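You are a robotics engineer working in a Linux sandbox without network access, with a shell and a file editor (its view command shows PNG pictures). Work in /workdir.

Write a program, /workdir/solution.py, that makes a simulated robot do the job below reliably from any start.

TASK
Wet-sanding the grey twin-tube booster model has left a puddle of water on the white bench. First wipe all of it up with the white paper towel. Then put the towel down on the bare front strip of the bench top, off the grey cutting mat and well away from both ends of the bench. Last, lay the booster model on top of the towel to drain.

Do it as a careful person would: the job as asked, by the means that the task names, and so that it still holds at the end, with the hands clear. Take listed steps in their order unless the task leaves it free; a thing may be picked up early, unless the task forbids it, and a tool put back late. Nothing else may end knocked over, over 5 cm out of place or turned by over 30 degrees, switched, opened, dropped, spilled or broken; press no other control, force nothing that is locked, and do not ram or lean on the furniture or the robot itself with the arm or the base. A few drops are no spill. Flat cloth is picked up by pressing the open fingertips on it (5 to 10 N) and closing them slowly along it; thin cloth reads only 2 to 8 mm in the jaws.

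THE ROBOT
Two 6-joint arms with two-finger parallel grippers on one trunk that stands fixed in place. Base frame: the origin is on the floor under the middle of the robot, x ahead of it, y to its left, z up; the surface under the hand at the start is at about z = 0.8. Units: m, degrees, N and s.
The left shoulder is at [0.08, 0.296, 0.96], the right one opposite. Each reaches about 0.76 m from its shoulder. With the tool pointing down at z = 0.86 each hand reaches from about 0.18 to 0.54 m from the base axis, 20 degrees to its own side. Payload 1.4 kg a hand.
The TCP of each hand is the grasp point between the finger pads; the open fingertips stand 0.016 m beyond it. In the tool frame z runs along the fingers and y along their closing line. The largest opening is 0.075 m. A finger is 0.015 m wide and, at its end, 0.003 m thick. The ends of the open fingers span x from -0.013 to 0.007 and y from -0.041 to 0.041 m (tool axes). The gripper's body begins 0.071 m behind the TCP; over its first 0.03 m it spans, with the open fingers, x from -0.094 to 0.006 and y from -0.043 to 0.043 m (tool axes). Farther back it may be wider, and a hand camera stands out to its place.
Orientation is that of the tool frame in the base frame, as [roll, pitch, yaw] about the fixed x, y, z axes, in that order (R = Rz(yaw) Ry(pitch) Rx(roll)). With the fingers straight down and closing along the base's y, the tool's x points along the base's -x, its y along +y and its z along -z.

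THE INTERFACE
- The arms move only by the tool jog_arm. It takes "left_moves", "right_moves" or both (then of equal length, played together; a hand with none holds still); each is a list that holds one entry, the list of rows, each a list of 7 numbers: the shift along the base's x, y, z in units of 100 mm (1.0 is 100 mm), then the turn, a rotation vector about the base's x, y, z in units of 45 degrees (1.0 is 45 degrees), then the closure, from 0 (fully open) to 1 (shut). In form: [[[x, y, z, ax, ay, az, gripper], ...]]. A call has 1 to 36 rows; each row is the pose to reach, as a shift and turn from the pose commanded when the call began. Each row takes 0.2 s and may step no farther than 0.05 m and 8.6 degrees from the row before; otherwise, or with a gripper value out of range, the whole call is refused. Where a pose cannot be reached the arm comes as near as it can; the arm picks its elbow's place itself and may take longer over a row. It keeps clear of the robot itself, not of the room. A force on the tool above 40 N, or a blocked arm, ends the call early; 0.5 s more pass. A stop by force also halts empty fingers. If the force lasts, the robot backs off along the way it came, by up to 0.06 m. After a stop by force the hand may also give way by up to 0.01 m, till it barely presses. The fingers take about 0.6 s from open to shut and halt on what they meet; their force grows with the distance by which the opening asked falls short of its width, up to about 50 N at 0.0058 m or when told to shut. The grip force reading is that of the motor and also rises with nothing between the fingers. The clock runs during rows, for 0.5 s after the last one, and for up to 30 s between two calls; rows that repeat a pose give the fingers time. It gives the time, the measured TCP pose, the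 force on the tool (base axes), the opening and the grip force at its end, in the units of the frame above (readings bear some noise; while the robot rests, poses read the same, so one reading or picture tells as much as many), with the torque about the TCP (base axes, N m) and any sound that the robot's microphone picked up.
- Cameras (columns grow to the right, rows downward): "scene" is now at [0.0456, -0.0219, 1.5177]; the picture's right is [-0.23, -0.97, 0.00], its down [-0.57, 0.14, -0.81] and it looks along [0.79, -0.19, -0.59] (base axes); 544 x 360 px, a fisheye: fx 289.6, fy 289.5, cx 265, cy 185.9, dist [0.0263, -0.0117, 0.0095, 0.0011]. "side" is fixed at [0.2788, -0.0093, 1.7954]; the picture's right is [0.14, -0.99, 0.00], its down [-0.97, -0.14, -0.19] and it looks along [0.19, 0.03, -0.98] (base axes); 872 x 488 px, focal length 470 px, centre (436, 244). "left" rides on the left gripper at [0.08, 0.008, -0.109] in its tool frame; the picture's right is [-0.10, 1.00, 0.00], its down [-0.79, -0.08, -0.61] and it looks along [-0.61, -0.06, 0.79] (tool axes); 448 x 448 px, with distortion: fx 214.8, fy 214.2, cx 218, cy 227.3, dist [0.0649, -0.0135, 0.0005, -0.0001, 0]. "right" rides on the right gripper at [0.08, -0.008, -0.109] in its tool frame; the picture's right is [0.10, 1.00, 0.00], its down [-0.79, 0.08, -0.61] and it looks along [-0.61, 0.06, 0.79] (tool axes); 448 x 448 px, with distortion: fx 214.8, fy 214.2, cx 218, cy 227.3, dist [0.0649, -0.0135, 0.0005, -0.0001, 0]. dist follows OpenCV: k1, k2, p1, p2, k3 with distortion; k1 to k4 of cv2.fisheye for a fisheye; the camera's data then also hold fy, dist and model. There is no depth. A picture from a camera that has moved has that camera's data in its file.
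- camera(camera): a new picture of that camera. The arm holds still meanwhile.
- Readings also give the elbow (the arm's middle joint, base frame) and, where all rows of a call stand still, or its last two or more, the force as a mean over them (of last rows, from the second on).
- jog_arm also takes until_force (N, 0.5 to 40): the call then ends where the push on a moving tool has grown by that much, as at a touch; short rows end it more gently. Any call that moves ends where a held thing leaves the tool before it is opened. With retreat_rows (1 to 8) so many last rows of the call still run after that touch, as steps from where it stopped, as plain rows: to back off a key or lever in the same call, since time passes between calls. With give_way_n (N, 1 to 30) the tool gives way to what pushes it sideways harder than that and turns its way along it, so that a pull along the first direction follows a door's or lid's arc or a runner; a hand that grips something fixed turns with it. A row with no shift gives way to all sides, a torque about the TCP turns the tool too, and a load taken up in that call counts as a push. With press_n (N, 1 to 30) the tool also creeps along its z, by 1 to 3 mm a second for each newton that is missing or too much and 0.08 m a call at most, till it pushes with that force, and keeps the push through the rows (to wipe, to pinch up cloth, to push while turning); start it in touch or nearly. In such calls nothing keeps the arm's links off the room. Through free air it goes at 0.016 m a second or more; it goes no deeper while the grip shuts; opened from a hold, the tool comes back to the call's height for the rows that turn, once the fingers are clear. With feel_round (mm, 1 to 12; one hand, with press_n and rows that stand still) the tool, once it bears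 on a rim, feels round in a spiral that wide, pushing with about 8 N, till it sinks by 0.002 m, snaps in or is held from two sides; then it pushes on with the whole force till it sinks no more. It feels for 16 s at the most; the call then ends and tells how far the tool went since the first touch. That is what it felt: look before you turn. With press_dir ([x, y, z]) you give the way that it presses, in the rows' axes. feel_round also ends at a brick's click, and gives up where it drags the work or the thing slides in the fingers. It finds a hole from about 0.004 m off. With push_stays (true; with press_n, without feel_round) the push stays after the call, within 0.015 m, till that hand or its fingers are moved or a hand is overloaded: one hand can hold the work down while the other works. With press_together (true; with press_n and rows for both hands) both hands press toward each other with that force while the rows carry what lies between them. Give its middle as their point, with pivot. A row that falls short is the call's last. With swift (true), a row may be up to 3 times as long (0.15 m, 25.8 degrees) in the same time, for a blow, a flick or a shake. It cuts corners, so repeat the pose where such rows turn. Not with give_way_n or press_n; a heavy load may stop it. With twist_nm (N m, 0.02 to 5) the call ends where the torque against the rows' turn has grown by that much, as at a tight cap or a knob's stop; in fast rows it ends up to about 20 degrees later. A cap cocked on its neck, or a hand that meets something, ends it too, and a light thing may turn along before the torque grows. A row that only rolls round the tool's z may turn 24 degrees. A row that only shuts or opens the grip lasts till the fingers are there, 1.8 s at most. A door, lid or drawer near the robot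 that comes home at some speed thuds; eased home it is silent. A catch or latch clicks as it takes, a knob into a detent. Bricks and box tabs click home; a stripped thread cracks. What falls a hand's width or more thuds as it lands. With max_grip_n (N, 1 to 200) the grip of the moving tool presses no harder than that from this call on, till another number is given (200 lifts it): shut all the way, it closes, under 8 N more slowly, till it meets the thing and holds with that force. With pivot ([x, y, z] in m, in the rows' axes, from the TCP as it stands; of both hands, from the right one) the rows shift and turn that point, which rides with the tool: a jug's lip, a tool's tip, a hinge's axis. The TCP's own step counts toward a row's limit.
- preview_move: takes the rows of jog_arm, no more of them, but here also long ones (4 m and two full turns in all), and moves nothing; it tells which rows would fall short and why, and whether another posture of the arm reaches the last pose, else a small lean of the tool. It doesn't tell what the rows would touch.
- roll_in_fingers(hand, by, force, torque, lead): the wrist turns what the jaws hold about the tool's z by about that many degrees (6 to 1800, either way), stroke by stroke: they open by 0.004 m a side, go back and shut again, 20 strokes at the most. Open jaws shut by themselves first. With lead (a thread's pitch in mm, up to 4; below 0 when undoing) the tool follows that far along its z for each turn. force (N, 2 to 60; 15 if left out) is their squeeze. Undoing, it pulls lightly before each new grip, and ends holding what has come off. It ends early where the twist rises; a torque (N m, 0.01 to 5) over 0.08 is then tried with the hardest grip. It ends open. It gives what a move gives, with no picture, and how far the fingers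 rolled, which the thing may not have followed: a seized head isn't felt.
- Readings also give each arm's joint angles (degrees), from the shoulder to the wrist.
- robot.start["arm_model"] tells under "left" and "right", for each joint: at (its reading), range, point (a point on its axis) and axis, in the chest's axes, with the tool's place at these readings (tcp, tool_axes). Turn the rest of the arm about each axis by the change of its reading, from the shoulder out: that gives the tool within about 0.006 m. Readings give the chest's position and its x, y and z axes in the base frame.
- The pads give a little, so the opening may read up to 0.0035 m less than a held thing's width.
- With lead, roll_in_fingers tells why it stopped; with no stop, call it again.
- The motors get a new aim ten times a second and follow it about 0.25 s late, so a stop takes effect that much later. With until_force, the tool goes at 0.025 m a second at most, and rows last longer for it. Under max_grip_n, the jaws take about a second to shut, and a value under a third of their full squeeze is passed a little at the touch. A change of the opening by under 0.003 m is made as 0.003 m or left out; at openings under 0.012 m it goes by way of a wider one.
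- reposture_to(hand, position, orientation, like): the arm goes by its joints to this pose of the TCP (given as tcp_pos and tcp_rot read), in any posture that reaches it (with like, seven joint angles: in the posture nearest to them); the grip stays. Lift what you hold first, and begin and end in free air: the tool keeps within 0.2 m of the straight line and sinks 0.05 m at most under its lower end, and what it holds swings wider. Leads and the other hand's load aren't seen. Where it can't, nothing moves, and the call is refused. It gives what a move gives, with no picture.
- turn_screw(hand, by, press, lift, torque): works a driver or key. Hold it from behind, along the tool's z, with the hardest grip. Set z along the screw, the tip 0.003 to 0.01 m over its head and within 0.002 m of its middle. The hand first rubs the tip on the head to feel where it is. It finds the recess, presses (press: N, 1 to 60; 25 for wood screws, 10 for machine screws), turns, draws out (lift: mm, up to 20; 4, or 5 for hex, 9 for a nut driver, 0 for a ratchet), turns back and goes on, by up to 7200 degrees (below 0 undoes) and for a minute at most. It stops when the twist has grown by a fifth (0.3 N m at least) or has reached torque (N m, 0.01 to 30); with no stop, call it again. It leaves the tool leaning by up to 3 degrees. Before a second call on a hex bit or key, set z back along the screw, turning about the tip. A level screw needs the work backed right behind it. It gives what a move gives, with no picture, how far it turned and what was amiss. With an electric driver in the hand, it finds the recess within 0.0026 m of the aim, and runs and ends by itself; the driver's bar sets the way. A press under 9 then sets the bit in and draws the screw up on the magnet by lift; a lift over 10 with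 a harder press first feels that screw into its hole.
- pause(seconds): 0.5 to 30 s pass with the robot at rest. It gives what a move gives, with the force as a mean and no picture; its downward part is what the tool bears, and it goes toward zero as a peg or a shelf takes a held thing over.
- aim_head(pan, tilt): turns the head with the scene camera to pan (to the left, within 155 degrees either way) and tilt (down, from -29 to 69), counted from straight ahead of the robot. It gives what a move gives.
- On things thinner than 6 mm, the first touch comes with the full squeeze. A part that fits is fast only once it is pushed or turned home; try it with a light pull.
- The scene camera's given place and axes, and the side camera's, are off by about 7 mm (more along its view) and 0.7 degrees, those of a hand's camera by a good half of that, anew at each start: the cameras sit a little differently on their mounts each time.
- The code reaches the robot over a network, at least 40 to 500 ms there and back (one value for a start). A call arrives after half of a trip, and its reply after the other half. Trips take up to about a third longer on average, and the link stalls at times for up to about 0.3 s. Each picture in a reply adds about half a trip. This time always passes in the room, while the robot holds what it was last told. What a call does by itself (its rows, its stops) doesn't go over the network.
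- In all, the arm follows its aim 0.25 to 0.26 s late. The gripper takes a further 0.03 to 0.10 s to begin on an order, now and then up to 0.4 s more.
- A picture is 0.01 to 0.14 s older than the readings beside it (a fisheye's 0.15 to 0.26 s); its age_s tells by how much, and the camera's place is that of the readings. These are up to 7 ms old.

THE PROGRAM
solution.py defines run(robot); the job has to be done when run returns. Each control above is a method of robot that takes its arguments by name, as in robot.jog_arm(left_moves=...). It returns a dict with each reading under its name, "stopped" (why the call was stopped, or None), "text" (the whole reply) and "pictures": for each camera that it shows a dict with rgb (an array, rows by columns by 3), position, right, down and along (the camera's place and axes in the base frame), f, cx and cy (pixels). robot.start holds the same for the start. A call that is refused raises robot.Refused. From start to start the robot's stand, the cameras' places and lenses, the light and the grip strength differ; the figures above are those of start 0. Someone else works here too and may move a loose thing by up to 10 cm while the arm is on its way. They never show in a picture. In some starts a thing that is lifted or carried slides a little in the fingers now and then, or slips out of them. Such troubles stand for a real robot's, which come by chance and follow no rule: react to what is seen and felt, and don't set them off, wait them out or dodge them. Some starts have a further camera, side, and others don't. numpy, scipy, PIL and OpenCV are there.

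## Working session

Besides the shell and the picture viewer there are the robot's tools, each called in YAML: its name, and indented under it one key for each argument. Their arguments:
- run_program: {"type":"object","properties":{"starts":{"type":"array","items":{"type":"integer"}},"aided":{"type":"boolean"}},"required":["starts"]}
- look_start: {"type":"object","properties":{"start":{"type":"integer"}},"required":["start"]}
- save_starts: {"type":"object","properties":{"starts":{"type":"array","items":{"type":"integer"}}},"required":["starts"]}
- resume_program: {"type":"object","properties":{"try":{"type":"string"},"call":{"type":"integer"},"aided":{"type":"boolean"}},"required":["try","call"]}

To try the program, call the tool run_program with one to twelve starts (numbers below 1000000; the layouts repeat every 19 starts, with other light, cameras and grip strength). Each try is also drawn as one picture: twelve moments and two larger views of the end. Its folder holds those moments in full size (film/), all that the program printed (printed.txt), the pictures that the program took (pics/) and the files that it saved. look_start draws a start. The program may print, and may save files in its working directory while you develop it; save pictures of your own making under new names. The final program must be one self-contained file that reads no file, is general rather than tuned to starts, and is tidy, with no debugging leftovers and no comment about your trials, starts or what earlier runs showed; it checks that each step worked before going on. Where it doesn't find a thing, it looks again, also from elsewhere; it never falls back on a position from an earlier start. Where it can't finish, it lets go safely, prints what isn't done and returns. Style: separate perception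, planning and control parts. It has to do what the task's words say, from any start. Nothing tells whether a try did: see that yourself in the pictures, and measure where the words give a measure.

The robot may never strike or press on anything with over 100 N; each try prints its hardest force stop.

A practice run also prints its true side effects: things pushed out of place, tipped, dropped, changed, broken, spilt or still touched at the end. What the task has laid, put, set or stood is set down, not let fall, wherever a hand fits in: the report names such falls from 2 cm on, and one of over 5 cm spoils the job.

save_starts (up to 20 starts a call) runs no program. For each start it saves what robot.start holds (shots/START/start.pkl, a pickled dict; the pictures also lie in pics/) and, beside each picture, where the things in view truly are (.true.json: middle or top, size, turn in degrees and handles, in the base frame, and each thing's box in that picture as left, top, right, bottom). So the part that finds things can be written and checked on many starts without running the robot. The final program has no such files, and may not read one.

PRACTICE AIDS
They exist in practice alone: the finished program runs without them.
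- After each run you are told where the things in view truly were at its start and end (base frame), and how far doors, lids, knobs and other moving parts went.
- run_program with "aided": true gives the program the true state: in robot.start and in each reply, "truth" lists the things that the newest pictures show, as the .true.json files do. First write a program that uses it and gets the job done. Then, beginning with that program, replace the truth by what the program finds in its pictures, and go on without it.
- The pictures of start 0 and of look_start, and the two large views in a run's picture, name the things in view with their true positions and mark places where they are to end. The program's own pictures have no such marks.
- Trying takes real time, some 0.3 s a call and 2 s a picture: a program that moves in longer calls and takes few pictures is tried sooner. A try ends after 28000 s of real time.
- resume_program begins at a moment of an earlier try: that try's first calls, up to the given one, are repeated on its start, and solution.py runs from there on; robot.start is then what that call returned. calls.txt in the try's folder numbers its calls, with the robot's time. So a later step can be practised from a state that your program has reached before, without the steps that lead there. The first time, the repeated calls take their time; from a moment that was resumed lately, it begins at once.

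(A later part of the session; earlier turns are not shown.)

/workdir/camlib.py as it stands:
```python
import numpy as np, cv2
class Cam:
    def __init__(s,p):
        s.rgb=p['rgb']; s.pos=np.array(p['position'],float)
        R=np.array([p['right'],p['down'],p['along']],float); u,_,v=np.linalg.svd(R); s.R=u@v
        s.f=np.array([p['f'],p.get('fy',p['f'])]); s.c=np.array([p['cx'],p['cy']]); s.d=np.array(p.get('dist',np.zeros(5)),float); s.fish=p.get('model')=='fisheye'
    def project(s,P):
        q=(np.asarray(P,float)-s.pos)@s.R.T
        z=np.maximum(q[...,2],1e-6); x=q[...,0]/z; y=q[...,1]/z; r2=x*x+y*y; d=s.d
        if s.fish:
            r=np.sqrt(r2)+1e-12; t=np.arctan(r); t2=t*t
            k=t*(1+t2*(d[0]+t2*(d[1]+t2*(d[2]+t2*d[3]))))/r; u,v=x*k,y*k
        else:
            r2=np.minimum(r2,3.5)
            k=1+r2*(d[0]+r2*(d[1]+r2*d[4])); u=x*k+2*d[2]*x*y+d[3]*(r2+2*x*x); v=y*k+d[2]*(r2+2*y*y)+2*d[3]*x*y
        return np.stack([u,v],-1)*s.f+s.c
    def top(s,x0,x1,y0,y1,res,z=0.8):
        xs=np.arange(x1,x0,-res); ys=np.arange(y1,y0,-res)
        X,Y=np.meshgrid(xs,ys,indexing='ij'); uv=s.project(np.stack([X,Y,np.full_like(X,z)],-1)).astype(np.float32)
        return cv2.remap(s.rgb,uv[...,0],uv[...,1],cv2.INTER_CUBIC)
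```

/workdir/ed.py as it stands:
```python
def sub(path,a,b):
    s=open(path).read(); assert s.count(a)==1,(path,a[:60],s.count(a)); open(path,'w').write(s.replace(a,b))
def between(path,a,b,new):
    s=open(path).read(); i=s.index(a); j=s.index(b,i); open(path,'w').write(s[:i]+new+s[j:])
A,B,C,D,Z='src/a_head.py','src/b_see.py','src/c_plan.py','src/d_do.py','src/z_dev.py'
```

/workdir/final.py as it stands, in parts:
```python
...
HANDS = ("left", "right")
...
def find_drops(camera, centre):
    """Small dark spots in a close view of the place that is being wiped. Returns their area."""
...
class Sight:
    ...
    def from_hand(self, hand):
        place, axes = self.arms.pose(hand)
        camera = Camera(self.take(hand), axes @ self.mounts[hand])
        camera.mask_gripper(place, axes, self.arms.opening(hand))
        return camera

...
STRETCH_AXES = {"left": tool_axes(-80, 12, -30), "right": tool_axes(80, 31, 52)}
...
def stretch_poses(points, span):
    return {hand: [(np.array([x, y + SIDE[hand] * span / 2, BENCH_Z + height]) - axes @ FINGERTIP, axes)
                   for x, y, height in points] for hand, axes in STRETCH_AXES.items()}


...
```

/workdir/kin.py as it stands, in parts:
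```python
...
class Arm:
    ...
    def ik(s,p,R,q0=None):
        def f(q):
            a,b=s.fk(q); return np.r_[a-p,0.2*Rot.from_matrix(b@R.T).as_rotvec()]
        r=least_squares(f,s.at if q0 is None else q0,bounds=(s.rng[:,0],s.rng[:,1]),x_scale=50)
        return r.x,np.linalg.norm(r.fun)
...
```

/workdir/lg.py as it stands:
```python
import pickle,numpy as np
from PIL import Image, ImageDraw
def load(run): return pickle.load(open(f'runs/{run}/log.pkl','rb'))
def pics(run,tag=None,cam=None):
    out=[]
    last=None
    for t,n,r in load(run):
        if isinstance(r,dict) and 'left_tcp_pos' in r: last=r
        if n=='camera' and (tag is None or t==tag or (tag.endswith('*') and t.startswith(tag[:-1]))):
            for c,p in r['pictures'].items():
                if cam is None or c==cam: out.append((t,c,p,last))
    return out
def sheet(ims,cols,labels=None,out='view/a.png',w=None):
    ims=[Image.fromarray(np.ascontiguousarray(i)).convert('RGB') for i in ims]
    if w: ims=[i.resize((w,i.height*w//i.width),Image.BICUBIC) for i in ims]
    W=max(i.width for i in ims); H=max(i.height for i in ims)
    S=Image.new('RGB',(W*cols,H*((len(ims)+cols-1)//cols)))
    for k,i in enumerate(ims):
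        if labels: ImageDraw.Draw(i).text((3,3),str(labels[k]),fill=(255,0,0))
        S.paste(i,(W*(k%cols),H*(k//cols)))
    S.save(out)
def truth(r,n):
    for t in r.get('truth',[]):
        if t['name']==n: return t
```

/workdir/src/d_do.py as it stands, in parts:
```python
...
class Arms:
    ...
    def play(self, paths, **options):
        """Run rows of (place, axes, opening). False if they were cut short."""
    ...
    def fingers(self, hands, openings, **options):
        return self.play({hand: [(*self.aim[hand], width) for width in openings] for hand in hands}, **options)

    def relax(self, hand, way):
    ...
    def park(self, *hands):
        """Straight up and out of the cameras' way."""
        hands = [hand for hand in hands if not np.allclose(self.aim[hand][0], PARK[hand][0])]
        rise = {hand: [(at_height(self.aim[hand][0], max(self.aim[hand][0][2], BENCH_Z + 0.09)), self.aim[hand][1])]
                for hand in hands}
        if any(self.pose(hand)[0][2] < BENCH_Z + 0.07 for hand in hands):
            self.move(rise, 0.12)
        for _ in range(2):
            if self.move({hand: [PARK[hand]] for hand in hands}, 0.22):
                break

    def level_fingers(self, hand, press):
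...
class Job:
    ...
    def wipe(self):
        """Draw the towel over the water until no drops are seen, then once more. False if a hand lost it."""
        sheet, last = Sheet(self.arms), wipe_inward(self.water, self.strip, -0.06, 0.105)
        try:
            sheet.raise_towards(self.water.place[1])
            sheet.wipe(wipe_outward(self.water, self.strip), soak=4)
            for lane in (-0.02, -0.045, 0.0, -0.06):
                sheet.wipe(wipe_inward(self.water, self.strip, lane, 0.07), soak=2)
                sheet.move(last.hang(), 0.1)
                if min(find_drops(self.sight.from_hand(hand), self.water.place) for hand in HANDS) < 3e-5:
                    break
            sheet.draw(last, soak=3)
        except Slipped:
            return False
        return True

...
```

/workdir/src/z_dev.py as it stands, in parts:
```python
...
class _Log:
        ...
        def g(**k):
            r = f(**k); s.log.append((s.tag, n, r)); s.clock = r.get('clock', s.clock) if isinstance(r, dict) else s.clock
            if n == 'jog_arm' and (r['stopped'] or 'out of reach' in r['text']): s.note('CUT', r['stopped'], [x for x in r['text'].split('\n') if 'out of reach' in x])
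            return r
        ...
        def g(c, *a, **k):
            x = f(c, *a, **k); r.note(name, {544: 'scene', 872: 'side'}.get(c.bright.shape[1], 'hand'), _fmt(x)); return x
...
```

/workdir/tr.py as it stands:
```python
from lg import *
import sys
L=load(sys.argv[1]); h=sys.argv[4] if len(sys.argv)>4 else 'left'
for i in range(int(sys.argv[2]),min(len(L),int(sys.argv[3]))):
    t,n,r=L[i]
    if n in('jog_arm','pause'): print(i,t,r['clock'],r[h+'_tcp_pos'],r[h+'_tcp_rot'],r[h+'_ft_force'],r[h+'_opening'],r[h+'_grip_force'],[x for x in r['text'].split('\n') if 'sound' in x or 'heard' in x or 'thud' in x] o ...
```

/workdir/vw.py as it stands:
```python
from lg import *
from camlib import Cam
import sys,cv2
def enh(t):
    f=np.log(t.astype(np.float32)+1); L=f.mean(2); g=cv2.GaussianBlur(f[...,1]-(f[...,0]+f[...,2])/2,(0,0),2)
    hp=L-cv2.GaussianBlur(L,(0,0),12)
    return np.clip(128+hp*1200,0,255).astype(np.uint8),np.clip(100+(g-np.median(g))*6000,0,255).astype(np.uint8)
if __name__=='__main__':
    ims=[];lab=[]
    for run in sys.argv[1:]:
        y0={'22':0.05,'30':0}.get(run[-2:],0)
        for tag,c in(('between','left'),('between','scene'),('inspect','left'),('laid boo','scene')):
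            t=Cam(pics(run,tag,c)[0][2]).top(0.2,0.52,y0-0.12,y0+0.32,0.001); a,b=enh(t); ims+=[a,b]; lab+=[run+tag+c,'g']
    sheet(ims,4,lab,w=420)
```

View /workdir/view/a.png

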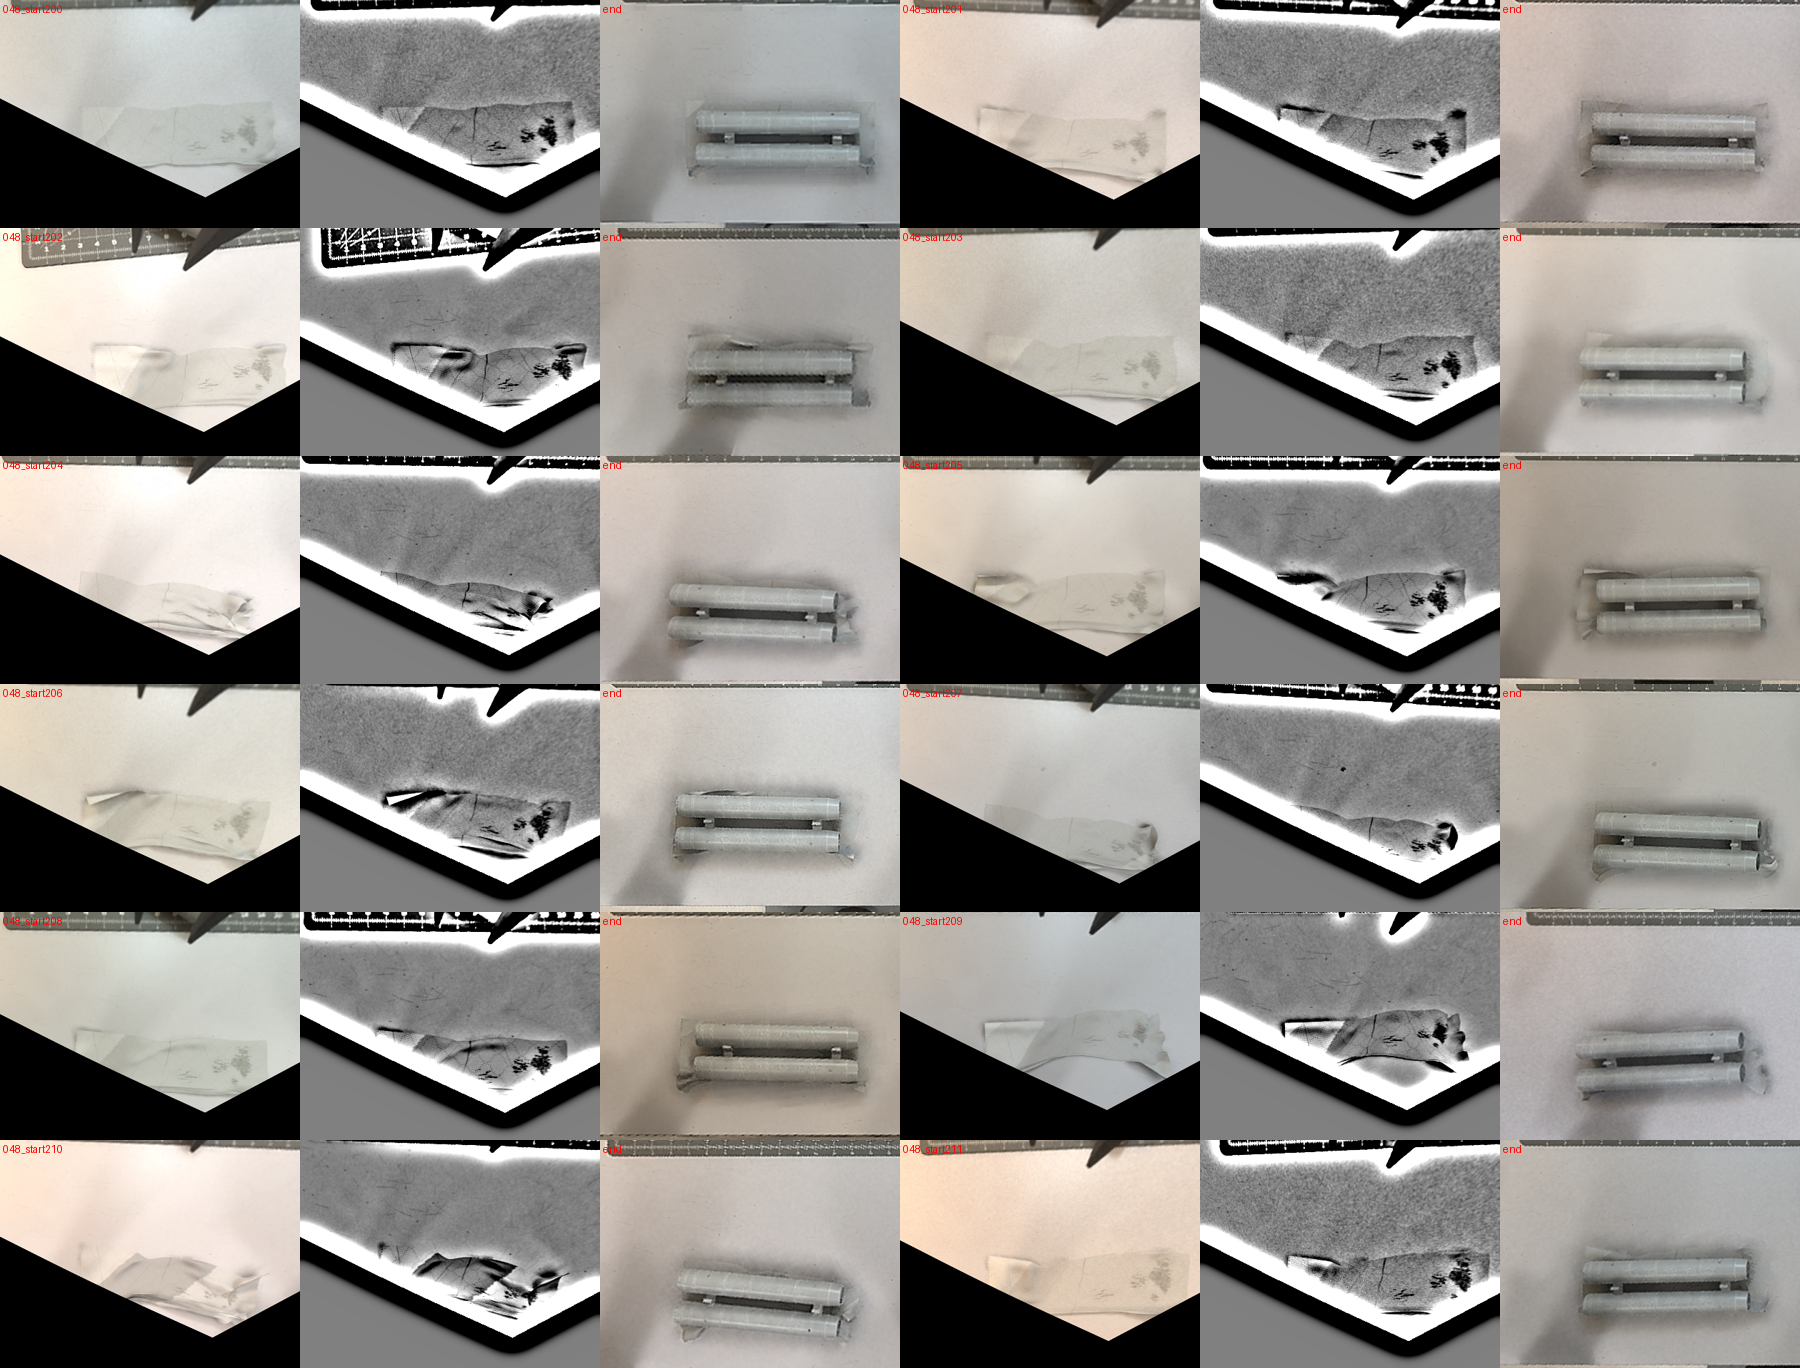

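```bash
cd /workdir && grep -E 'find_drops|find_water|shifts' runs/048_start207/notes.txt; for r in 202 204 205 206 211; do echo $r $(grep find_drops runs/048_start$r/notes.txt | awk '{printf "%.0f ", $NF*1e6}'); done; python - <<'E'
from lg import *
from camlib import Cam
from vw import enh
P=pics('048_start207','wipe')
ims=[]
for t,c,p,l in P:
    ims.append(p['rgb'])
sheet(ims,4,[p[1] for p in P],w=448)
E
python tr.py 048_start207 30 84 left | cut -c1-110
```

```text
23 43.9 find_puddle find_water scene (0.364,0.137) a0 s0.00297 [0.062 0.07 ]
23 43.9 find_puddle find_water side (0.374,0.124) a0 s0.00332 [0.062 0.076]
49 105.4 wipe find_drops hand 0.000232
50 105.4 wipe find_drops hand 0.000245
57 124.8 wipe find_drops hand 0.00020899999999999998
58 124.8 wipe find_drops hand 0.000136
65 144.6 wipe find_drops hand 7.4e-05
66 144.6 wipe find_drops hand 4.9e-05
73 163.9 wipe find_drops hand 2.2e-05
74 163.9 wipe find_drops hand 2.9999999999999997e-05
82 190.6 put_towel_down find_water scene None
82 190.6 put_towel_down find_water side None
82 190.6 put_towel_down shifts {'scene': array([12.,  3.,  0.]), 'side': array([4., 8., 0.])} towel (0.303,0.083) a87 s0.0197 [0.262 0.082]
202 45 95 0 0
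204 83 62 0 0
205 59 36 0 0
206 38 31 0 0
211 61 165 0 0
31 pinch_up 51.8 [0.339, -0.0866, 0.8438] [179.4, 20.6, 93.2] [-0.2, -0.7, 2.2] 0.05 0.0 
32 pinch_up 54.9 [0.3408, -0.0843, 0.8151] [179.8, 22.4, 93.2] [3.7, -3.3, 6.9] 0.05 0.8 
33 level_fingers 55.9 [0.3413, -0.0843, 0.8147] [180.0, 22.6, 93.1] [-2.9, 2.2, 7.6] 0.05 0.2 
34 level_fingers 57.0 [0.3421, -0.0848, 0.8146] [-179.6, 23.1, 93.1] [-2.3, 2.9, 7.8] 0.05 0.1 
35 pinch_up 60.3 [0.3476, -0.0908, 0.8137] [179.9, 25.2, 92.8] [-2.1, 1.6, 11.7] 0.0017 55.9 
36 pinch_up 61.7 [0.3359, -0.068, 0.8274] [-178.8, 19.4, 93.6] [-1.2, 1.7, -3.7] 0.0017 56.3 
37 wipe 64.5 [0.3491, -0.0149, 0.9651] [171.4, 7.2, 99.2] [-3.5, 4.2, -4.2] 0.0017 56.4 
38 wipe 67.8 [0.2562, 0.2726, 0.9728] [170.3, 7.9, 99.4] [2.0, -2.8, 1.8] 0.0017 55.8 
39 wipe 72.4 [0.3491, 0.2742, 0.8239] [171.3, 7.8, 99.5] [-4.0, -1.2, 0.2] 0.0017 55.8 
40 wipe 76.5 [0.4129, 0.2735, 0.8245] [170.6, 7.9, 99.4] [-3.5, -0.1, -0.8] 0.0017 55.7 
41 wipe 81.2 [0.4132, 0.2736, 0.8246] [170.6, 7.9, 99.4] [-3.6, -0.3, -0.6] 0.0017 56.1 
42 wipe 85.6 [0.3348, 0.2767, 0.9661] [171.5, 8.1, 99.3] [-0.4, 0.5, -2.6] 0.0017 56.2 
43 wipe 87.5 [0.4654, 0.2207, 0.9721] [170.8, 8.6, 99.1] [-6.9, 0.4, -3.3] 0.0017 56.0 
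44 wipe 92.1 [0.367, 0.2206, 0.8228] [171.4, 8.6, 99.1] [4.7, -1.3, -1.2] 0.0017 56.1 
45 wipe 96.6 [0.302, 0.2204, 0.8241] [171.0, 8.7, 99.1] [2.6, -1.2, -1.3] 0.0017 56.1 
46 wipe 99.3 [0.3017, 0.2204, 0.8239] [171.1, 8.7, 99.1] [3.3, -1.2, -0.6] 0.0017 56.0 
47 wipe 103.7 [0.3773, 0.2221, 0.9701] [170.6, 8.2, 99.3] [-2.9, 0.2, -3.3] 0.0017 56.1 
48 wipe 105.4 [0.4658, 0.1828, 0.9722] [170.5, 8.4, 99.1] [-7.3, 1.8, -3.5] 0.0017 56.0 
51 wipe 106.8 [0.4685, 0.1935, 0.9708] [170.7, 8.2, 99.2] [5.1, -2.7, 1.7] 0.0017 55.7 
52 wipe 111.5 [0.3677, 0.1959, 0.8228] [171.4, 8.6, 99.1] [4.2, -2.0, -1.1] 0.0017 56.1 
53 wipe 116.0 [0.3011, 0.1962, 0.8232] [171.2, 8.5, 99.1] [3.0, -1.4, -0.4] 0.0017 56.4 
54 wipe 118.6 [0.301, 0.1962, 0.8231] [171.2, 8.5, 99.1] [4.0, -1.3, -1.1] 0.0017 56.0 
55 wipe 123.1 [0.3774, 0.1972, 0.9703] [170.7, 7.9, 99.4] [-3.1, -0.2, -2.2] 0.0017 55.6 
56 wipe 124.8 [0.464, 0.1804, 0.9728] [170.6, 8.0, 99.3] [-10.3, 1.9, -4.8] 0.0017 55.9 
59 wipe 126.5 [0.4668, 0.2384, 0.9688] [171.3, 8.0, 99.4] [5.2, -1.6, 1.8] 0.0017 55.8 
60 wipe 131.2 [0.367, 0.2412, 0.822] [171.6, 8.6, 99.1] [1.3, 0.6, -2.2] 0.0017 55.7 
61 wipe 135.6 [0.3012, 0.2407, 0.8239] [170.9, 8.7, 99.2] [2.4, -0.8, -1.4] 0.0017 56.0 
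62 wipe 138.3 [0.301, 0.2404, 0.8238] [170.9, 8.7, 99.1] [3.5, -1.0, -0.5] 0.0017 55.9 
63 wipe 142.7 [0.3772, 0.2419, 0.9709] [170.7, 8.1, 99.3] [-5.6, 0.4, -3.3] 0.0017 55.6 
64 wipe 144.6 [0.4657, 0.1819, 0.9717] [170.8, 8.7, 99.1] [-6.8, 1.8, -3.1] 0.0017 55.8 
67 wipe 146.0 [0.4657, 0.1818, 0.9718] [170.8, 8.7, 99.0] [-5.1, 2.1, -2.6] 0.0017 56.1 
68 wipe 150.6 [0.3673, 0.1805, 0.822] [171.5, 8.4, 99.1] [3.3, -1.1, 0.3] 0.0017 56.5 
69 wipe 155.1 [0.3008, 0.1802, 0.8233] [171.1, 8.4, 99.1] [3.5, -1.4, 1.8] 0.0017 55.3 
70 wipe 157.8 [0.3003, 0.1803, 0.823] [171.1, 8.4, 99.1] [2.4, -1.5, -0.6] 0.0017 56.1 
71 wipe 162.2 [0.3774, 0.1817, 0.9703] [170.6, 8.0, 99.3] [-4.4, 1.4, -2.0] 0.0017 55.6 
72 wipe 163.9 [0.4648, 0.1804, 0.9726] [170.6, 8.0, 99.3] [-5.5, 0.2, -1.1] 0.0017 56.2 
75 wipe 169.0 [0.367, 0.1808, 0.822] [171.5, 8.3, 99.2] [4.2, -0.6, 0.2] 0.0017 55.8 
76 wipe 175.3 [0.2719, 0.1792, 0.8241] [170.9, 8.4, 99.1] [2.8, -1.7, -0.9] 0.0017 56.1 
77 wipe 179.0 [0.271, 0.1798, 0.8234] [171.0, 8.3, 99.2] [3.2, -2.1, -0.2] 0.0017 56.5 
78 put_towel_down 185.8 [0.2703, 0.1817, 0.8235] [171.0, 7.9, 99.4] [0.8, -1.8, -0.8] 0.0304 0.1 
79 put_towel_down 187.2 [0.267, 0.1841, 0.8905] [171.5, 7.3, 99.3] [0.5, 1.5, -3.7] 0.0304 0.1 
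80 put_towel_down 190.6 [0.2517, 0.4467, 1.0031] [-179.9, 0.1, 179.6] [-2.6, -2.6, -1.7] 0.0304 0.0 
83 inspect 193.6 [0.3899, 0.1239, 0.9561] [-179.9, 9.7, 160.0] [-6.7, 5.2, -2.1] 0.0304 0.1 
```

View /workdir/view/a.png

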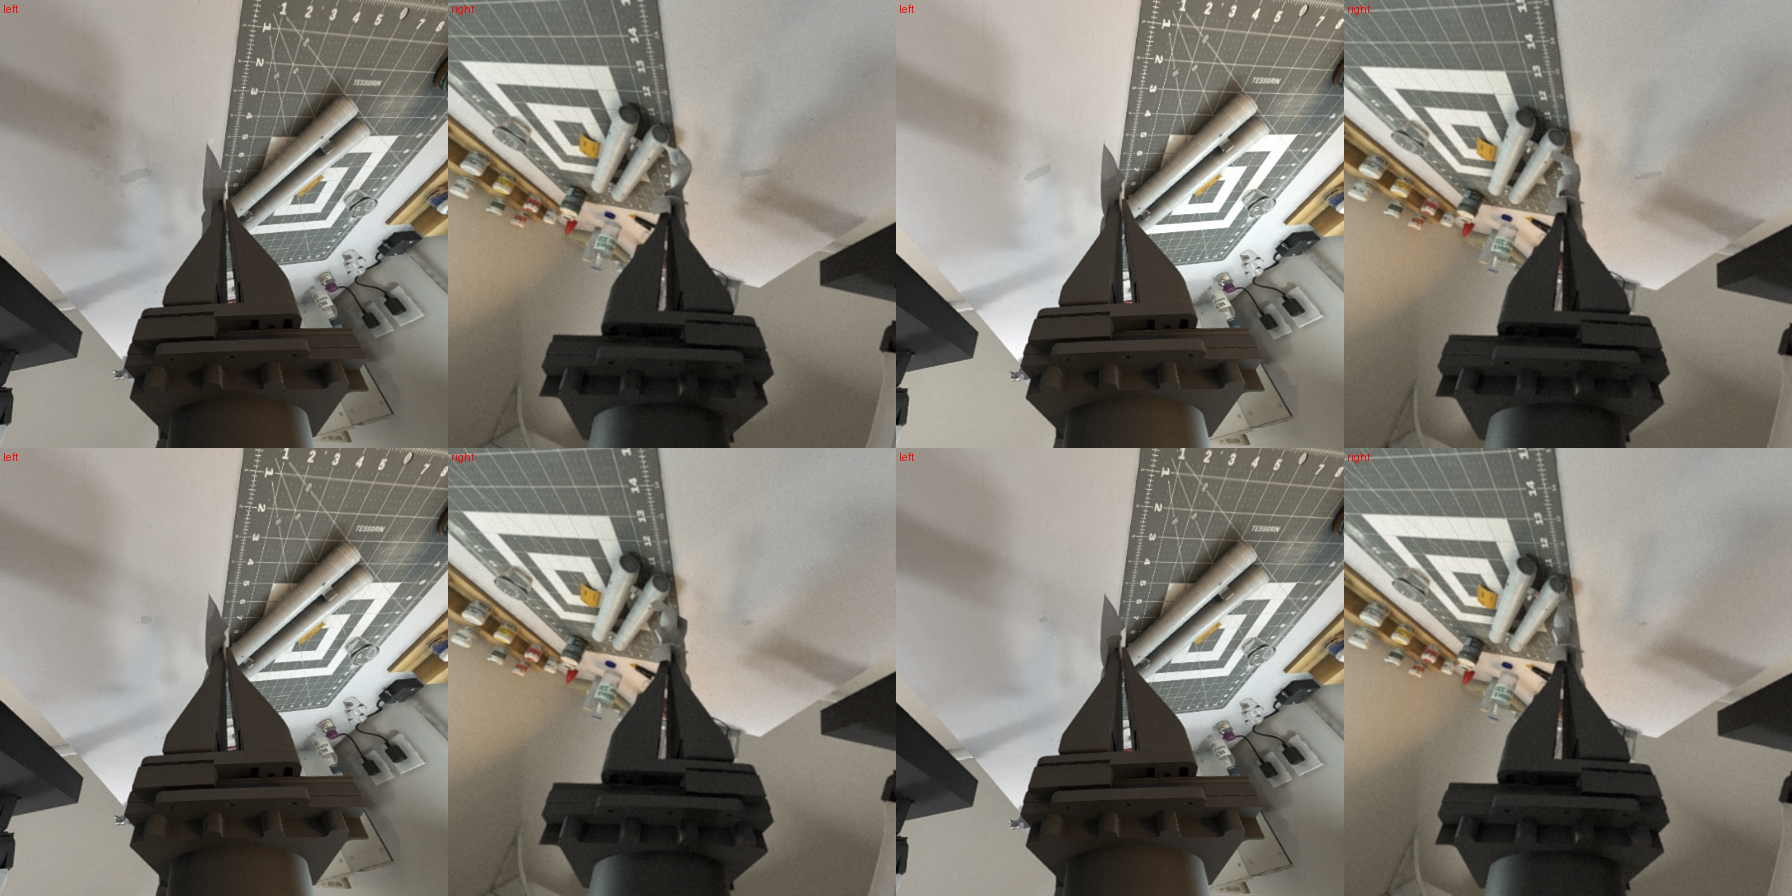

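```bash
cd /workdir && for d in runs/03[5-9]* runs/04[1-8]*; do x=$(grep find_drops $d/notes.txt 2>/dev/null| awk '{printf "%.0f%s", $NF*1e6, (NR%2?"/":"  ")}'); [ -n "$x" ] && echo $(basename $d) $x; done
```

```text
039_start35 0/0
039_start41 0/0
039_start42 0/0
039_start43 39/0
041_start35 0/0
041_start44 30/9
041_start45 0/0
041_start46 191/171 0/0
043_start106 0/0
043_start126 12/56
043_start144 0/0
043_start149 0/0
043_start20 0/0
043_start7 0/0
044_start101 0/0
044_start102 0/790
044_start104 0/31
044_start105 104/126 0/0
045_start100 0/0
045_start105 0/0
045_start107 0/0
048_start200 0/0
048_start201 9/81
048_start202 45/95 0/0
048_start203 0/0
048_start204 83/62 0/0
048_start205 59/36 0/0
048_start206 38/31 0/0
048_start207 232/245 209/136 74/49 22/30
048_start208 83/21
048_start209 41/0
048_start210 12/14
048_start211 61/165 0/0
```

```bash
cd /workdir && python - <<'E'
from lg import *
L=load('048_start202')
for i in range(50,62):
    t,n,r=L[i]
    if n in('jog_arm','pause'): print(i,t,n,r['clock'],r['right_tcp_pos'],r['right_tcp_rot'],r['right_joint angles'],r['right_opening'],r['left_opening'],r['right_ft_force'])
print(L[56][2]['text'][:900])
E
grep -v find_moved runs/048_start202/notes.txt | sed -n '1,40p'
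```

```text
50 wipe jog_arm 114.8 [0.4633, 0.0092, 0.9721] [-163.9, 29.0, -95.2] [37.8, 31.2, 0.0, 70.2, 46.8, 81.2, -40.4] 0.0016 0.0016 [-8.8, -3.0, -3.7]
53 wipe jog_arm 120.2 [0.3737, 0.0161, 0.8285] [-163.2, 30.0, -94.6] [46.8, 26.2, 0.0, 113.2, 6.8, 85.8, -32.8] 0.0016 0.0016 [3.2, 5.2, 0.8]
54 wipe jog_arm 126.5 [0.2733, 0.0167, 0.8288] [-163.6, 30.6, -94.8] [59.6, 15.3, 0.0, 129.4, 1.0, 92.5, -21.8] 0.0016 0.0016 [3.7, 5.4, -1.0]
55 wipe pause 130.3 [0.2736, 0.0164, 0.8287] [-163.6, 30.6, -94.9] [59.5, 15.3, 0.0, 129.4, 1.0, 92.5, -21.9] 0.0016 0.0016 [3.1, 4.3, 0.4]
56 put_towel_down jog_arm 132.3 [0.2746, 0.0203, 0.8302] [-163.6, 31.6, -94.5] [59.4, 15.2, 0.0, 129.4, 0.2, 91.9, -22.0] 0.0093 0.009 [0.5, -0.5, 0.1]
57 put_towel_down jog_arm 133.6 [0.2656, -0.0016, 0.8748] [-163.9, 30.0, -95.2] [59.1, 5.3, 0.0, 128.4, 12.7, 92.4, -22.1] 0.0304 0.0301 [-0.3, -0.1, -3.3]
58 put_towel_down jog_arm 137.0 [0.2421, -0.468, 0.9897] [-179.8, -0.8, 180.0] [-36.3, 2.6, 0.0, 99.9, 78.0, 90.6, -36.2] 0.0304 0.0301 [-3.9, 4.3, -3.3]
61 inspect jog_arm 140.1 [0.2422, -0.4682, 0.9898] [-179.7, -0.7, 179.9] [-36.3, 2.6, 0.0, 99.9, 78.0, 90.7, -36.2] 0.0304 0.0301 [-2.6, 2.1, -1.8]
clock: 132.3
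left_tcp_pos: [0.2752, 0.2594, 0.8211]
left_tcp_rot: [170.4, 8.3, 98.8]
left_ft_force: [1.9, -0.8, 0.3]
left_mean force: [1.85, -0.88, -0.35]
left_torque: [-0.08, -0.05, -0.05]
left_opening: 0.009
left_grip_force: 0.0
left_joint angles: [18.6, -6.3, 0.0, 149.5, 24.4, 87.1, -61.6]
left_elbow: [0.052, 0.3029, 1.2221]
right_tcp_pos: [0.2746, 0.0203, 0.8302]
right_tcp_rot: [-163.6, 31.6, -94.5]
right_ft_force: [0.5, -0.5, 0.1]
right_mean force: [0.47, 0.83, -0.7]
right_torque: [0.07, 0.01, 0.05]
right_opening: 0.0093
right_grip_force: 0.1
right_joint angles: [59.4, 15.2, 0.0, 129.4, 0.2, 91.9, -22.0]
right_elbow: [0.1049, -0.2229, 1.2148]
right hand out of reach, approached as far as the arm can: row 1 (row 1: the arm can't take that pose from this posture; short by 0.0 m and 4.0 degrees)
left joints allow a turn about the tool's z of: [50.0, -200.0]
right joints allow a turn ab
7 6.5 get_ready find_strip scene [ 0.196  0.499 -0.843  0.84 ]
7 6.5 get_ready ->  None
7 6.5 get_ready mounts {'left': array([-1.,  3., -0.]), 'right': array([1., 3., 0.])}
9 6.5 take_first_corner find_flat_towel scene (0.607,-0.042) a4 s0.79 [0.28  0.155]
9 6.5 take_first_corner find_flat_towel side (0.608,-0.058) a3 s0.929 [0.28  0.155]
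12 13.0 pinch find_corner hand (0.468,0.022) a7 s0.96 []
14 14.7 pinch find_corner hand (0.467,0.023) a6 s0.997 []
14 14.7 pinch find_corner scene (0.463,0.023) a2 s0.815 []
14 14.7 pinch find_corner side (0.464,0.010) a3 s0.999 []
16 19.8 level_fingers -> right None
18 25.5 pinch_up -> right True
18 25.5 pinch -> right (0.467,0.023) a6 s0.997 []
19 32.6 take_first_corner ->  None
19 32.6 find_puddle find_strip scene [ 0.202  0.502 -0.84   0.84 ]
19 32.6 find_puddle find_water scene (0.367,0.189) a0 s0.00255 [0.058 0.07 ]
19 32.6 find_puddle find_water side (0.368,0.192) a0 s0.00299 [0.064 0.072]
19 32.6 find_puddle ->  None
21 32.6 take_second_corner find_corner scene (0.313,-0.010) a-91 s1 []
21 32.6 take_second_corner find_corner side (0.314,-0.006) a-92 s0.974 []
24 37.4 pinch find_corner hand (0.301,-0.003) a-88 s1 []
26 39.1 pinch find_corner hand (0.307,0.000) a-88 s0.838 []
26 39.1 pinch find_corner scene (0.308,-0.011) a-91 s1 []
26 39.1 pinch find_corner side (0.311,-0.019) a-92 s0.975 []
28 44.1 level_fingers -> left None
30 49.1 pinch_up -> left True
30 49.1 pinch -> left (0.307,0.000) a-88 s0.838 []
30 49.1 take_second_corner -> right None
43 94.5 wipe find_drops hand 4.4999999999999996e-05
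44 94.5 wipe find_drops hand 9.499999999999999e-05
51 114.8 wipe find_drops hand 0.0
52 114.8 wipe find_drops hand 0.0
55 130.3 wipe ->  True
56 132.3 put_towel_down CUT None ["right hand out of reach, approached as far as the arm can: row 1 (row 1: the arm can't take that pose from this posture; short by 0.0 m and 4.0 degrees)"]
60 137.0 put_towel_down find_laid_towel scene (0.314,0.142) a90 s0.0195 [0.257 0.079]
60 137.0 put_towel_down find_laid_towel side (0.315,0.144) a88 s0.0206 [0.264 0.083]
60 137.0 put_towel_down find_water scene None
60 137.0 put_towel_down find_water side None
60 137.0 put_towel_down ->  True
60 137.0 put_towel_down shifts {'scene': array([-2., 11.,  0.]), 'side': array([-4., 19.,  0.])} towel (0.315,0.144) a88 s0.0206 [0.264 0.083]
65 142.6 move_booster find_booster scene (0.605,0.178) a57 s0.956 [0.222 0.074]
```

```bash
cd /workdir && cat kin.py; python - <<'E'
import pickle
st=pickle.load(open('shots/100/start.pkl','rb'))
for h in('left','right'):
    m=st['arm_model'][h]
    print(h,[j['range'] for j in (m['joints'] if 'joints' in m else m)] )
E
```

```text
import numpy as np, pickle
from scipy.spatial.transform import Rotation as Rot
from scipy.optimize import least_squares
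class Arm:
    def __init__(s,m,chest):
        k=[i for i,a in enumerate(m['axis']) if np.linalg.norm(a)>.5]
        s.k=k
        s.at=np.array(m['at'])[k]; s.rng=np.array(m['range'])[k]
        s.pt=np.array(m['point'])[k]+chest; s.ax=np.array(m['axis'])[k]; s.ax/=np.linalg.norm(s.ax,axis=1)[:,None]
        s.tcp=np.array(m['tcp'])+chest; s.R=np.array(m['tool_axes']).T
    def fk(s,q):
        R=np.eye(3);t=np.zeros(3)
        for p,a,d in zip(s.pt,s.ax,np.radians(q-s.at)):
            r=Rot.from_rotvec(a*d).as_matrix()
            t=t+R@(p-r@p); R=R@r
        return R@s.tcp+t,R@s.R
    def ik(s,p,R,q0=None):
        def f(q):
            a,b=s.fk(q); return np.r_[a-p,0.2*Rot.from_matrix(b@R.T).as_rotvec()]
        r=least_squares(f,s.at if q0 is None else q0,bounds=(s.rng[:,0],s.rng[:,1]),x_scale=50)
        return r.x,np.linalg.norm(r.fun)
def tool(yaw,lean=0,leandir=None):
    R=Rot.from_euler('z',yaw,degrees=True).as_matrix()@np.diag([-1,1,-1.])
    if leandir is None: leandir=yaw
    a=np.radians(leandir)
    return Rot.from_rotvec(np.radians(lean)*np.array([np.sin(a),-np.cos(a),0])).as_matrix()@R
d=pickle.load(open('shots/0/start.pkl','rb'))
L=Arm(d['arm_model']['left'],np.array(d['chest position']));Rr=Arm(d['arm_model']['right'],np.array(d['chest position']))
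if __name__=='__main__':
    np.set_printoptions(precision=3,suppress=True,linewidth=150)
    print(tool(0,20))
    for y in [0.046,0.146]:
      for yaw in [54,-126]:
        for lean in [0,10,20,30]:
            for along in [0,15,30]:
                R=tool(yaw,lean,-36)
                a=np.radians(54)
                R=Rot.from_rotvec(np.radians(along)*np.array([np.sin(a),-np.cos(a),0])).as_matrix()@R
                p=np.array([0.603,y,0.825])+0.021*np.array([-0.809,0.588,0])
                q,e=L.ik(p,R); print('L',y,yaw,lean,along,q,round(e,4))
    for y in [0.046,0.146]:
        for lean in [20,30,40,50]:
            p=np.array([0.603,y,0.825])-0.021*np.array([-0.809,0.588,0])
            q,e=Rr.ik(p,tool(54,lean)); print('R',y,lean,q,round(e,4))Traceback (most recent call last):
  File "<stdin>", line 5, in <module>
TypeError: string indices must be integers, not 'str'
```

```bash
cd /workdir && python - <<'E'
from kin import *
import final as F
np.set_printoptions(precision=0,suppress=True,linewidth=150)
print(L.rng.T,Rr.rng.T)
for y0 in(-0.05,0,0.05):
  for lane in(-0.075,-0.06,-0.02,0.0,0.035):
    y=y0+0.135+lane; s=''
    for x in((0.262,0.30,0.365) if lane<0.03 else (0.35,0.415)):
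        P=F.stretch_poses([(x,y,0.003)],0.245)
        q,e=Rr.ik(*P['right'][0],q0=np.array([55,20,120,10,90,-25.])); ql,el=L.ik(*P['left'][0],q0=np.array([18,0,140,25,87,-60.]))
        s+=f' | x{x} R j5 {q[3]:.0f} j4 {q[2]:.0f} {e*1000:.0f}  L j4 {ql[2]:.0f} j2 {ql[1]:.0f} {el*1000:.0f}'
    print(y0,lane,s)
E
```

```text
[[-148.  -88.    2.  -88.    2. -118.]
 [ 173.  118.  175.   88.  178.  118.]] [[-148.  -88.    2.  -88.    2. -118.]
 [ 173.  118.  175.   88.  178.  118.]]
-0.05 -0.075  | x0.262 R j5 1 j4 153 0  L j4 135 j2 8 0 | x0.3 R j5 1 j4 147 0  L j4 129 j2 13 0 | x0.365 R j5 4 j4 134 0  L j4 116 j2 22 0
-0.05 -0.06  | x0.262 R j5 0 j4 150 0  L j4 138 j2 6 0 | x0.3 R j5 1 j4 145 0  L j4 131 j2 11 0 | x0.365 R j5 4 j4 132 0  L j4 118 j2 21 0
-0.05 -0.02  | x0.262 R j5 1 j4 143 0  L j4 144 j2 0 0 | x0.3 R j5 2 j4 138 0  L j4 137 j2 7 0 | x0.365 R j5 5 j4 126 0  L j4 124 j2 17 0
-0.05 0.0  | x0.262 R j5 1 j4 140 0  L j4 147 j2 -2 0 | x0.3 R j5 2 j4 134 0  L j4 140 j2 4 0 | x0.365 R j5 6 j4 123 0  L j4 126 j2 16 0
-0.05 0.035  | x0.35 R j5 7 j4 119 0  L j4 132 j2 11 0 | x0.415 R j5 12 j4 106 0  L j4 116 j2 22 0
0 -0.075  | x0.262 R j5 1 j4 144 0  L j4 143 j2 1 0 | x0.3 R j5 1 j4 139 0  L j4 136 j2 7 0 | x0.365 R j5 5 j4 127 0  L j4 123 j2 18 0
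0 -0.06  | x0.262 R j5 1 j4 142 0  L j4 145 j2 -1 0 | x0.3 R j5 2 j4 136 0  L j4 138 j2 5 0 | x0.365 R j5 5 j4 125 0  L j4 125 j2 16 0
0 -0.02  | x0.262 R j5 3 j4 133 0  L j4 150 j2 -6 0 | x0.3 R j5 4 j4 128 0  L j4 143 j2 2 0 | x0.365 R j5 7 j4 118 0  L j4 128 j2 14 0
0 0.0  | x0.262 R j5 4 j4 129 0  L j4 152 j2 -8 0 | x0.3 R j5 5 j4 124 0  L j4 144 j2 0 0 | x0.365 R j5 9 j4 114 0  L j4 130 j2 13 0
0 0.035  | x0.35 R j5 11 j4 109 0  L j4 135 j2 9 0 | x0.415 R j5 16 j4 95 0  L j4 119 j2 21 0
0.05 -0.075  | x0.262 R j5 3 j4 134 0  L j4 149 j2 -6 0 | x0.3 R j5 4 j4 129 0  L j4 142 j2 2 0 | x0.365 R j5 7 j4 119 0  L j4 128 j2 14 0
0.05 -0.06  | x0.262 R j5 3 j4 131 0  L j4 151 j2 -7 0 | x0.3 R j5 4 j4 126 0  L j4 143 j2 1 0 | x0.365 R j5 8 j4 116 0  L j4 129 j2 13 0
0.05 -0.02  | x0.262 R j5 6 j4 122 0  L j4 153 j2 -10 0 | x0.3 R j5 8 j4 117 0  L j4 146 j2 -2 0 | x0.365 R j5 11 j4 107 0  L j4 131 j2 12 0
0.05 0.0  | x0.262 R j5 8 j4 117 0  L j4 154 j2 -11 0 | x0.3 R j5 9 j4 113 0  L j4 146 j2 -2 0 | x0.365 R j5 13 j4 102 0  L j4 131 j2 11 0
0.05 0.035  | x0.35 R j5 16 j4 96 0  L j4 135 j2 8 0 | x0.415 R j5 22 j4 82 0  L j4 119 j2 20 0
```

```bash
cd /workdir && python - <<'E'
import final as F, glob, os, numpy as np
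from lg import *
from scipy.spatial.transform import Rotation as R
for h in F.HANDS: print(h,R.from_matrix(F.STRETCH_AXES[h]).as_euler('xyz',degrees=True).round(1))
for d in sorted(glob.glob('runs/04[138]*')):
    run=os.path.basename(d); L=load(run); dev={h:[] for h in F.HANDS}; low=[]
    for t,n,r in L:
        if t=='wipe' and n in('jog_arm','pause'):
            for h in F.HANDS: dev[h].append(np.degrees((R.from_euler('xyz',r[h+'_tcp_rot'],degrees=True)*R.from_matrix(F.STRETCH_AXES[h]).inv()).magnitude()))
            last=r
    print(run,{h:(round(max(v),1),round(v[-1],1)) for h,v in dev.items()},'end',last['right_tcp_pos'],last['right_joint angles'],last['right_ft_force'])
E
```

```text
left [170.8   7.7  99.4]
right [-164.2   27.   -96.2]
041_start35 {'left': (np.float64(0.7), np.float64(0.6)), 'right': (np.float64(1.3), np.float64(0.5))} end [0.2627, -0.0364, 0.8241] [56.5, 8.2, 0.0, 138.2, 2.8, 91.9, -24.3] [3.6, 2.7, -0.6]
041_start44 {'left': (np.float64(1.9), np.float64(1.5)), 'right': (np.float64(6.7), np.float64(6.7))} end [0.2823, 0.0411, 0.8311] [61.8, 18.7, 0.0, 126.0, -1.8, 96.8, -20.1] [4.9, 3.0, 2.4]
041_start45 {'left': (np.float64(1.2), np.float64(0.7)), 'right': (np.float64(1.1), np.float64(0.8))} end [0.2657, -0.0833, 0.8215] [49.6, 1.3, 0.0, 146.8, 0.7, 88.0, -30.2] [3.2, 1.8, -0.8]
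041_start46 {'left': (np.float64(1.9), np.float64(1.7)), 'right': (np.float64(1.9), np.float64(1.9))} end [0.2671, -0.0243, 0.8307] [56.6, 8.8, 0.0, 136.1, 2.9, 91.1, -24.2] [2.7, 3.1, 0.0]
043_start106 {'left': (np.float64(0.8), np.float64(0.3)), 'right': (np.float64(1.3), np.float64(0.9))} end [0.2774, -0.0476, 0.8238] [53.0, 8.4, 0.0, 137.8, 3.5, 90.4, -27.7] [2.6, 2.4, -1.2]
043_start126 {'left': (np.float64(2.7), np.float64(2.3)), 'right': (np.float64(6.2), np.float64(6.2))} end [0.2727, 0.0139, 0.828] [60.0, 13.9, 0.0, 133.1, -3.9, 93.9, -21.1] [2.8, 3.3, 0.7]
043_start144 {'left': (np.float64(1.1), np.float64(0.6)), 'right': (np.float64(1.1), np.float64(0.6))} end [0.2772, -0.0408, 0.825] [53.6, 9.2, 0.0, 136.6, 3.7, 90.4, -26.7] [1.6, 1.5, -1.8]
043_start149 {'left': (np.float64(0.9), np.float64(0.6)), 'right': (np.float64(1.2), np.float64(0.6))} end [0.2718, -0.0395, 0.8246] [54.5, 8.6, 0.0, 137.7, 2.7, 90.7, -25.8] [2.7, 3.3, -0.5]
043_start20 {'left': (np.float64(1.0), np.float64(0.5)), 'right': (np.float64(1.2), np.float64(0.7))} end [0.2674, -0.0975, 0.8223] [47.1, -0.6, 0.0, 148.3, 1.7, 86.8, -32.2] [2.3, 0.9, -0.5]
043_start7 {'left': (np.float64(1.4), np.float64(0.4)), 'right': (np.float64(1.4), np.float64(0.3))} end [0.2628, -0.0879, 0.8254] [50.0, -0.3, 0.0, 147.1, 2.5, 89.0, -29.7] [2.8, 1.4, -1.5]
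048_start200 {'left': (np.float64(1.5), np.float64(1.3)), 'right': (np.float64(1.4), np.float64(1.0))} end [0.2769, -0.0843, 0.826] [47.5, 1.6, 0.0, 145.2, 1.7, 86.8, -31.9] [2.7, 2.3, 0.2]
048_start201 {'left': (np.float64(0.9), np.float64(0.8)), 'right': (np.float64(1.1), np.float64(0.6))} end [0.2713, -0.0432, 0.8252] [54.2, 7.8, 0.0, 138.3, 3.1, 90.4, -26.2] [2.2, 2.0, -0.6]
048_start202 {'left': (np.float64(3.4), np.float64(3.2)), 'right': (np.float64(4.0), np.float64(3.7))} end [0.2736, 0.0164, 0.8287] [59.5, 15.3, 0.0, 129.4, 1.0, 92.5, -21.9] [3.1, 4.3, 0.4]
048_start203 {'left': (np.float64(1.0), np.float64(0.7)), 'right': (np.float64(1.2), np.float64(0.6))} end [0.2727, -0.0938, 0.8241] [46.9, 0.2, 0.0, 147.1, 1.9, 86.8, -32.5] [3.0, 1.2, -1.0]
048_start204 {'left': (np.float64(0.9), np.float64(0.8)), 'right': (np.float64(1.0), np.float64(0.5))} end [0.259, -0.0519, 0.8253] [55.2, 5.0, 0.0, 141.7, 2.3, 91.1, -25.3] [1.4, 1.2, -0.9]
048_start205 {'left': (np.float64(1.3), np.float64(1.0)), 'right': (np.float64(1.0), np.float64(0.7))} end [0.2749, -0.0956, 0.824] [46.1, 0.2, 0.0, 147.0, 1.9, 86.3, -33.2] [3.4, 1.7, -1.1]
048_start206 {'left': (np.float64(1.2), np.float64(1.0)), 'right': (np.float64(1.2), np.float64(0.6))} end [0.2741, -0.0297, 0.8229] [55.3, 10.7, 0.0, 135.5, 2.9, 91.2, -25.4] [2.2, 2.3, -0.8]
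048_start207 {'left': (np.float64(1.3), np.float64(0.7)), 'right': (np.float64(1.2), np.float64(0.8))} end [0.2686, -0.0597, 0.8234] [52.4, 5.4, 0.0, 141.7, 2.2, 89.5, -27.7] [3.1, 2.7, -1.4]
048_start208 {'left': (np.float64(1.6), np.float64(1.3)), 'right': (np.float64(1.0), np.float64(0.6))} end [0.2701, -0.0536, 0.824] [53.1, 6.3, 0.0, 140.6, 2.0, 90.0, -27.1] [2.1, 2.4, -1.1]
048_start209 {'left': (np.float64(1.1), np.float64(0.9)), 'right': (np.float64(4.7), np.float64(4.7))} end [0.2772, 0.0433, 0.8306] [62.4, 19.3, 0.0, 123.9, 1.6, 96.5, -19.8] [3.7, 2.6, 1.8]
048_start210 {'left': (np.float64(1.0), np.float64(0.6)), 'right': (np.float64(1.1), np.float64(0.6))} end [0.2656, -0.096, 0.8233] [47.8, -0.9, 0.0, 148.5, 1.6, 87.3, -31.5] [3.4, 1.7, -1.6]
048_start211 {'left': (np.float64(2.3), np.float64(2.3)), 'right': (np.float64(2.9), np.float64(2.6))} end [0.2769, -0.0272, 0.8295] [54.8, 9.1, 0.0, 136.6, 1.0, 90.2, -25.9] [2.0, 4.1, -0.3]
```

```bash
cd /workdir && python - <<'E'
from ed import *
sub(D,'''        return self.play({hand: [(*self.aim[hand], width) for width in openings] for hand in hands}, **options)
''','''        for _ in range(2):
            if self.play({hand: [(*self.aim[hand], width) for width in openings] for hand in hands}, **options):
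                break
''')
sub(D,"for lane in (-0.02, -0.045, 0.0, -0.06):","for lane in (-0.02, -0.045, 0.0, -0.06, -0.075, -0.03):")
sub(D,"""                if min(find_drops(self.sight.from_hand(hand), self.water.place) for hand in HANDS) < 3e-5:""",
"""                if not all(find_drops(self.sight.from_hand(hand), self.water.place) for hand in HANDS):""")
E
grep -n "fingers(" src/d_do.py; python - <<'E'
import pickle,numpy as np
rows=[]
for s in range(100,160):
    st=pickle.load(open(f'shots/{s}/start.pkl','rb')); P=st['pictures']
    import cv2
    def stats(c):
        im=np.asarray(P[c]['rgb']); g=im.astype(float).mean(2)
        return (im.max(2)>250).mean(), np.percentile(g,85), np.median(abs(g-cv2.medianBlur(g.astype(np.float32),3))[g>np.percentile(g,60)]), abs(cv2.Laplacian(cv2.GaussianBlur(g,(0,0),0.8),-1)).mean()/g.mean()
    rows.append((s,*stats('scene'),*stats('left')[:3],*stats('right')[:3]))
A=np.array(rows); np.set_printoptions(precision=3,suppress=True,linewidth=150)
for k,name,sg in((1,'scene washed',-1),(2,'scene dark',1),(3,'scene noisy',-1),(4,'scene blurry',1),(5,'left washed',-1),(8,'right washed',-1),(7,'left noisy',-1),(10,'right noisy',-1)):
    o=np.argsort(sg*A[:,k])[:6]; print(name,[(int(A[i,0]),round(A[i,k],3).item()) for i in o])
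E
```

```text
85:    def fingers(self, hands, openings, **options):
109:    def level_fingers(self, hand, press):
128:        self.fingers([hand], [PINCH_OPENING] * 12, **press)
129:        self.level_fingers(hand, press)
130:        self.fingers([hand], np.linspace(PINCH_OPENING, 0, 9)[1:], **press)
191:        self.arms.fingers(HANDS, [0] * 3)
327:        self.arms.fingers(HANDS, [0.01, 0.02, 0.03, 0.03])
402:                self.arms.fingers(["left"], [0] * 7, max_grip_n=15)
428:        self.arms.fingers(["left"], [0.036, 0.042, 0.042, 0.042])
439:                self.arms.fingers([hand], [0.044] * 4)
scene washed [(126, 0.46), (149, 0.167), (135, 0.14), (125, 0.123), (140, 0.121), (150, 0.117)]
scene dark [(141, 179.667), (102, 186.333), (116, 187.0), (101, 188.0), (108, 188.667), (115, 189.333)]
scene noisy [(100, 1.0), (101, 1.0), (146, 1.0), (139, 1.0), (128, 1.0), (119, 1.0)]
scene blurry [(117, 0.023), (102, 0.023), (140, 0.023), (138, 0.024), (150, 0.024), (126, 0.025)]
left washed [(144, 0.472), (151, 0.413), (110, 0.333), (131, 0.312), (159, 0.234), (150, 0.171)]
right washed [(106, 0.578), (130, 0.334), (143, 0.329), (157, 0.32), (138, 0.258), (146, 0.167)]
left noisy [(111, 1.0), (117, 1.0), (147, 1.0), (118, 0.667), (125, 0.667), (131, 0.667)]
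right noisy [(100, 1.0), (118, 1.0), (126, 1.0), (144, 1.0), (141, 1.0), (154, 1.0)]
```

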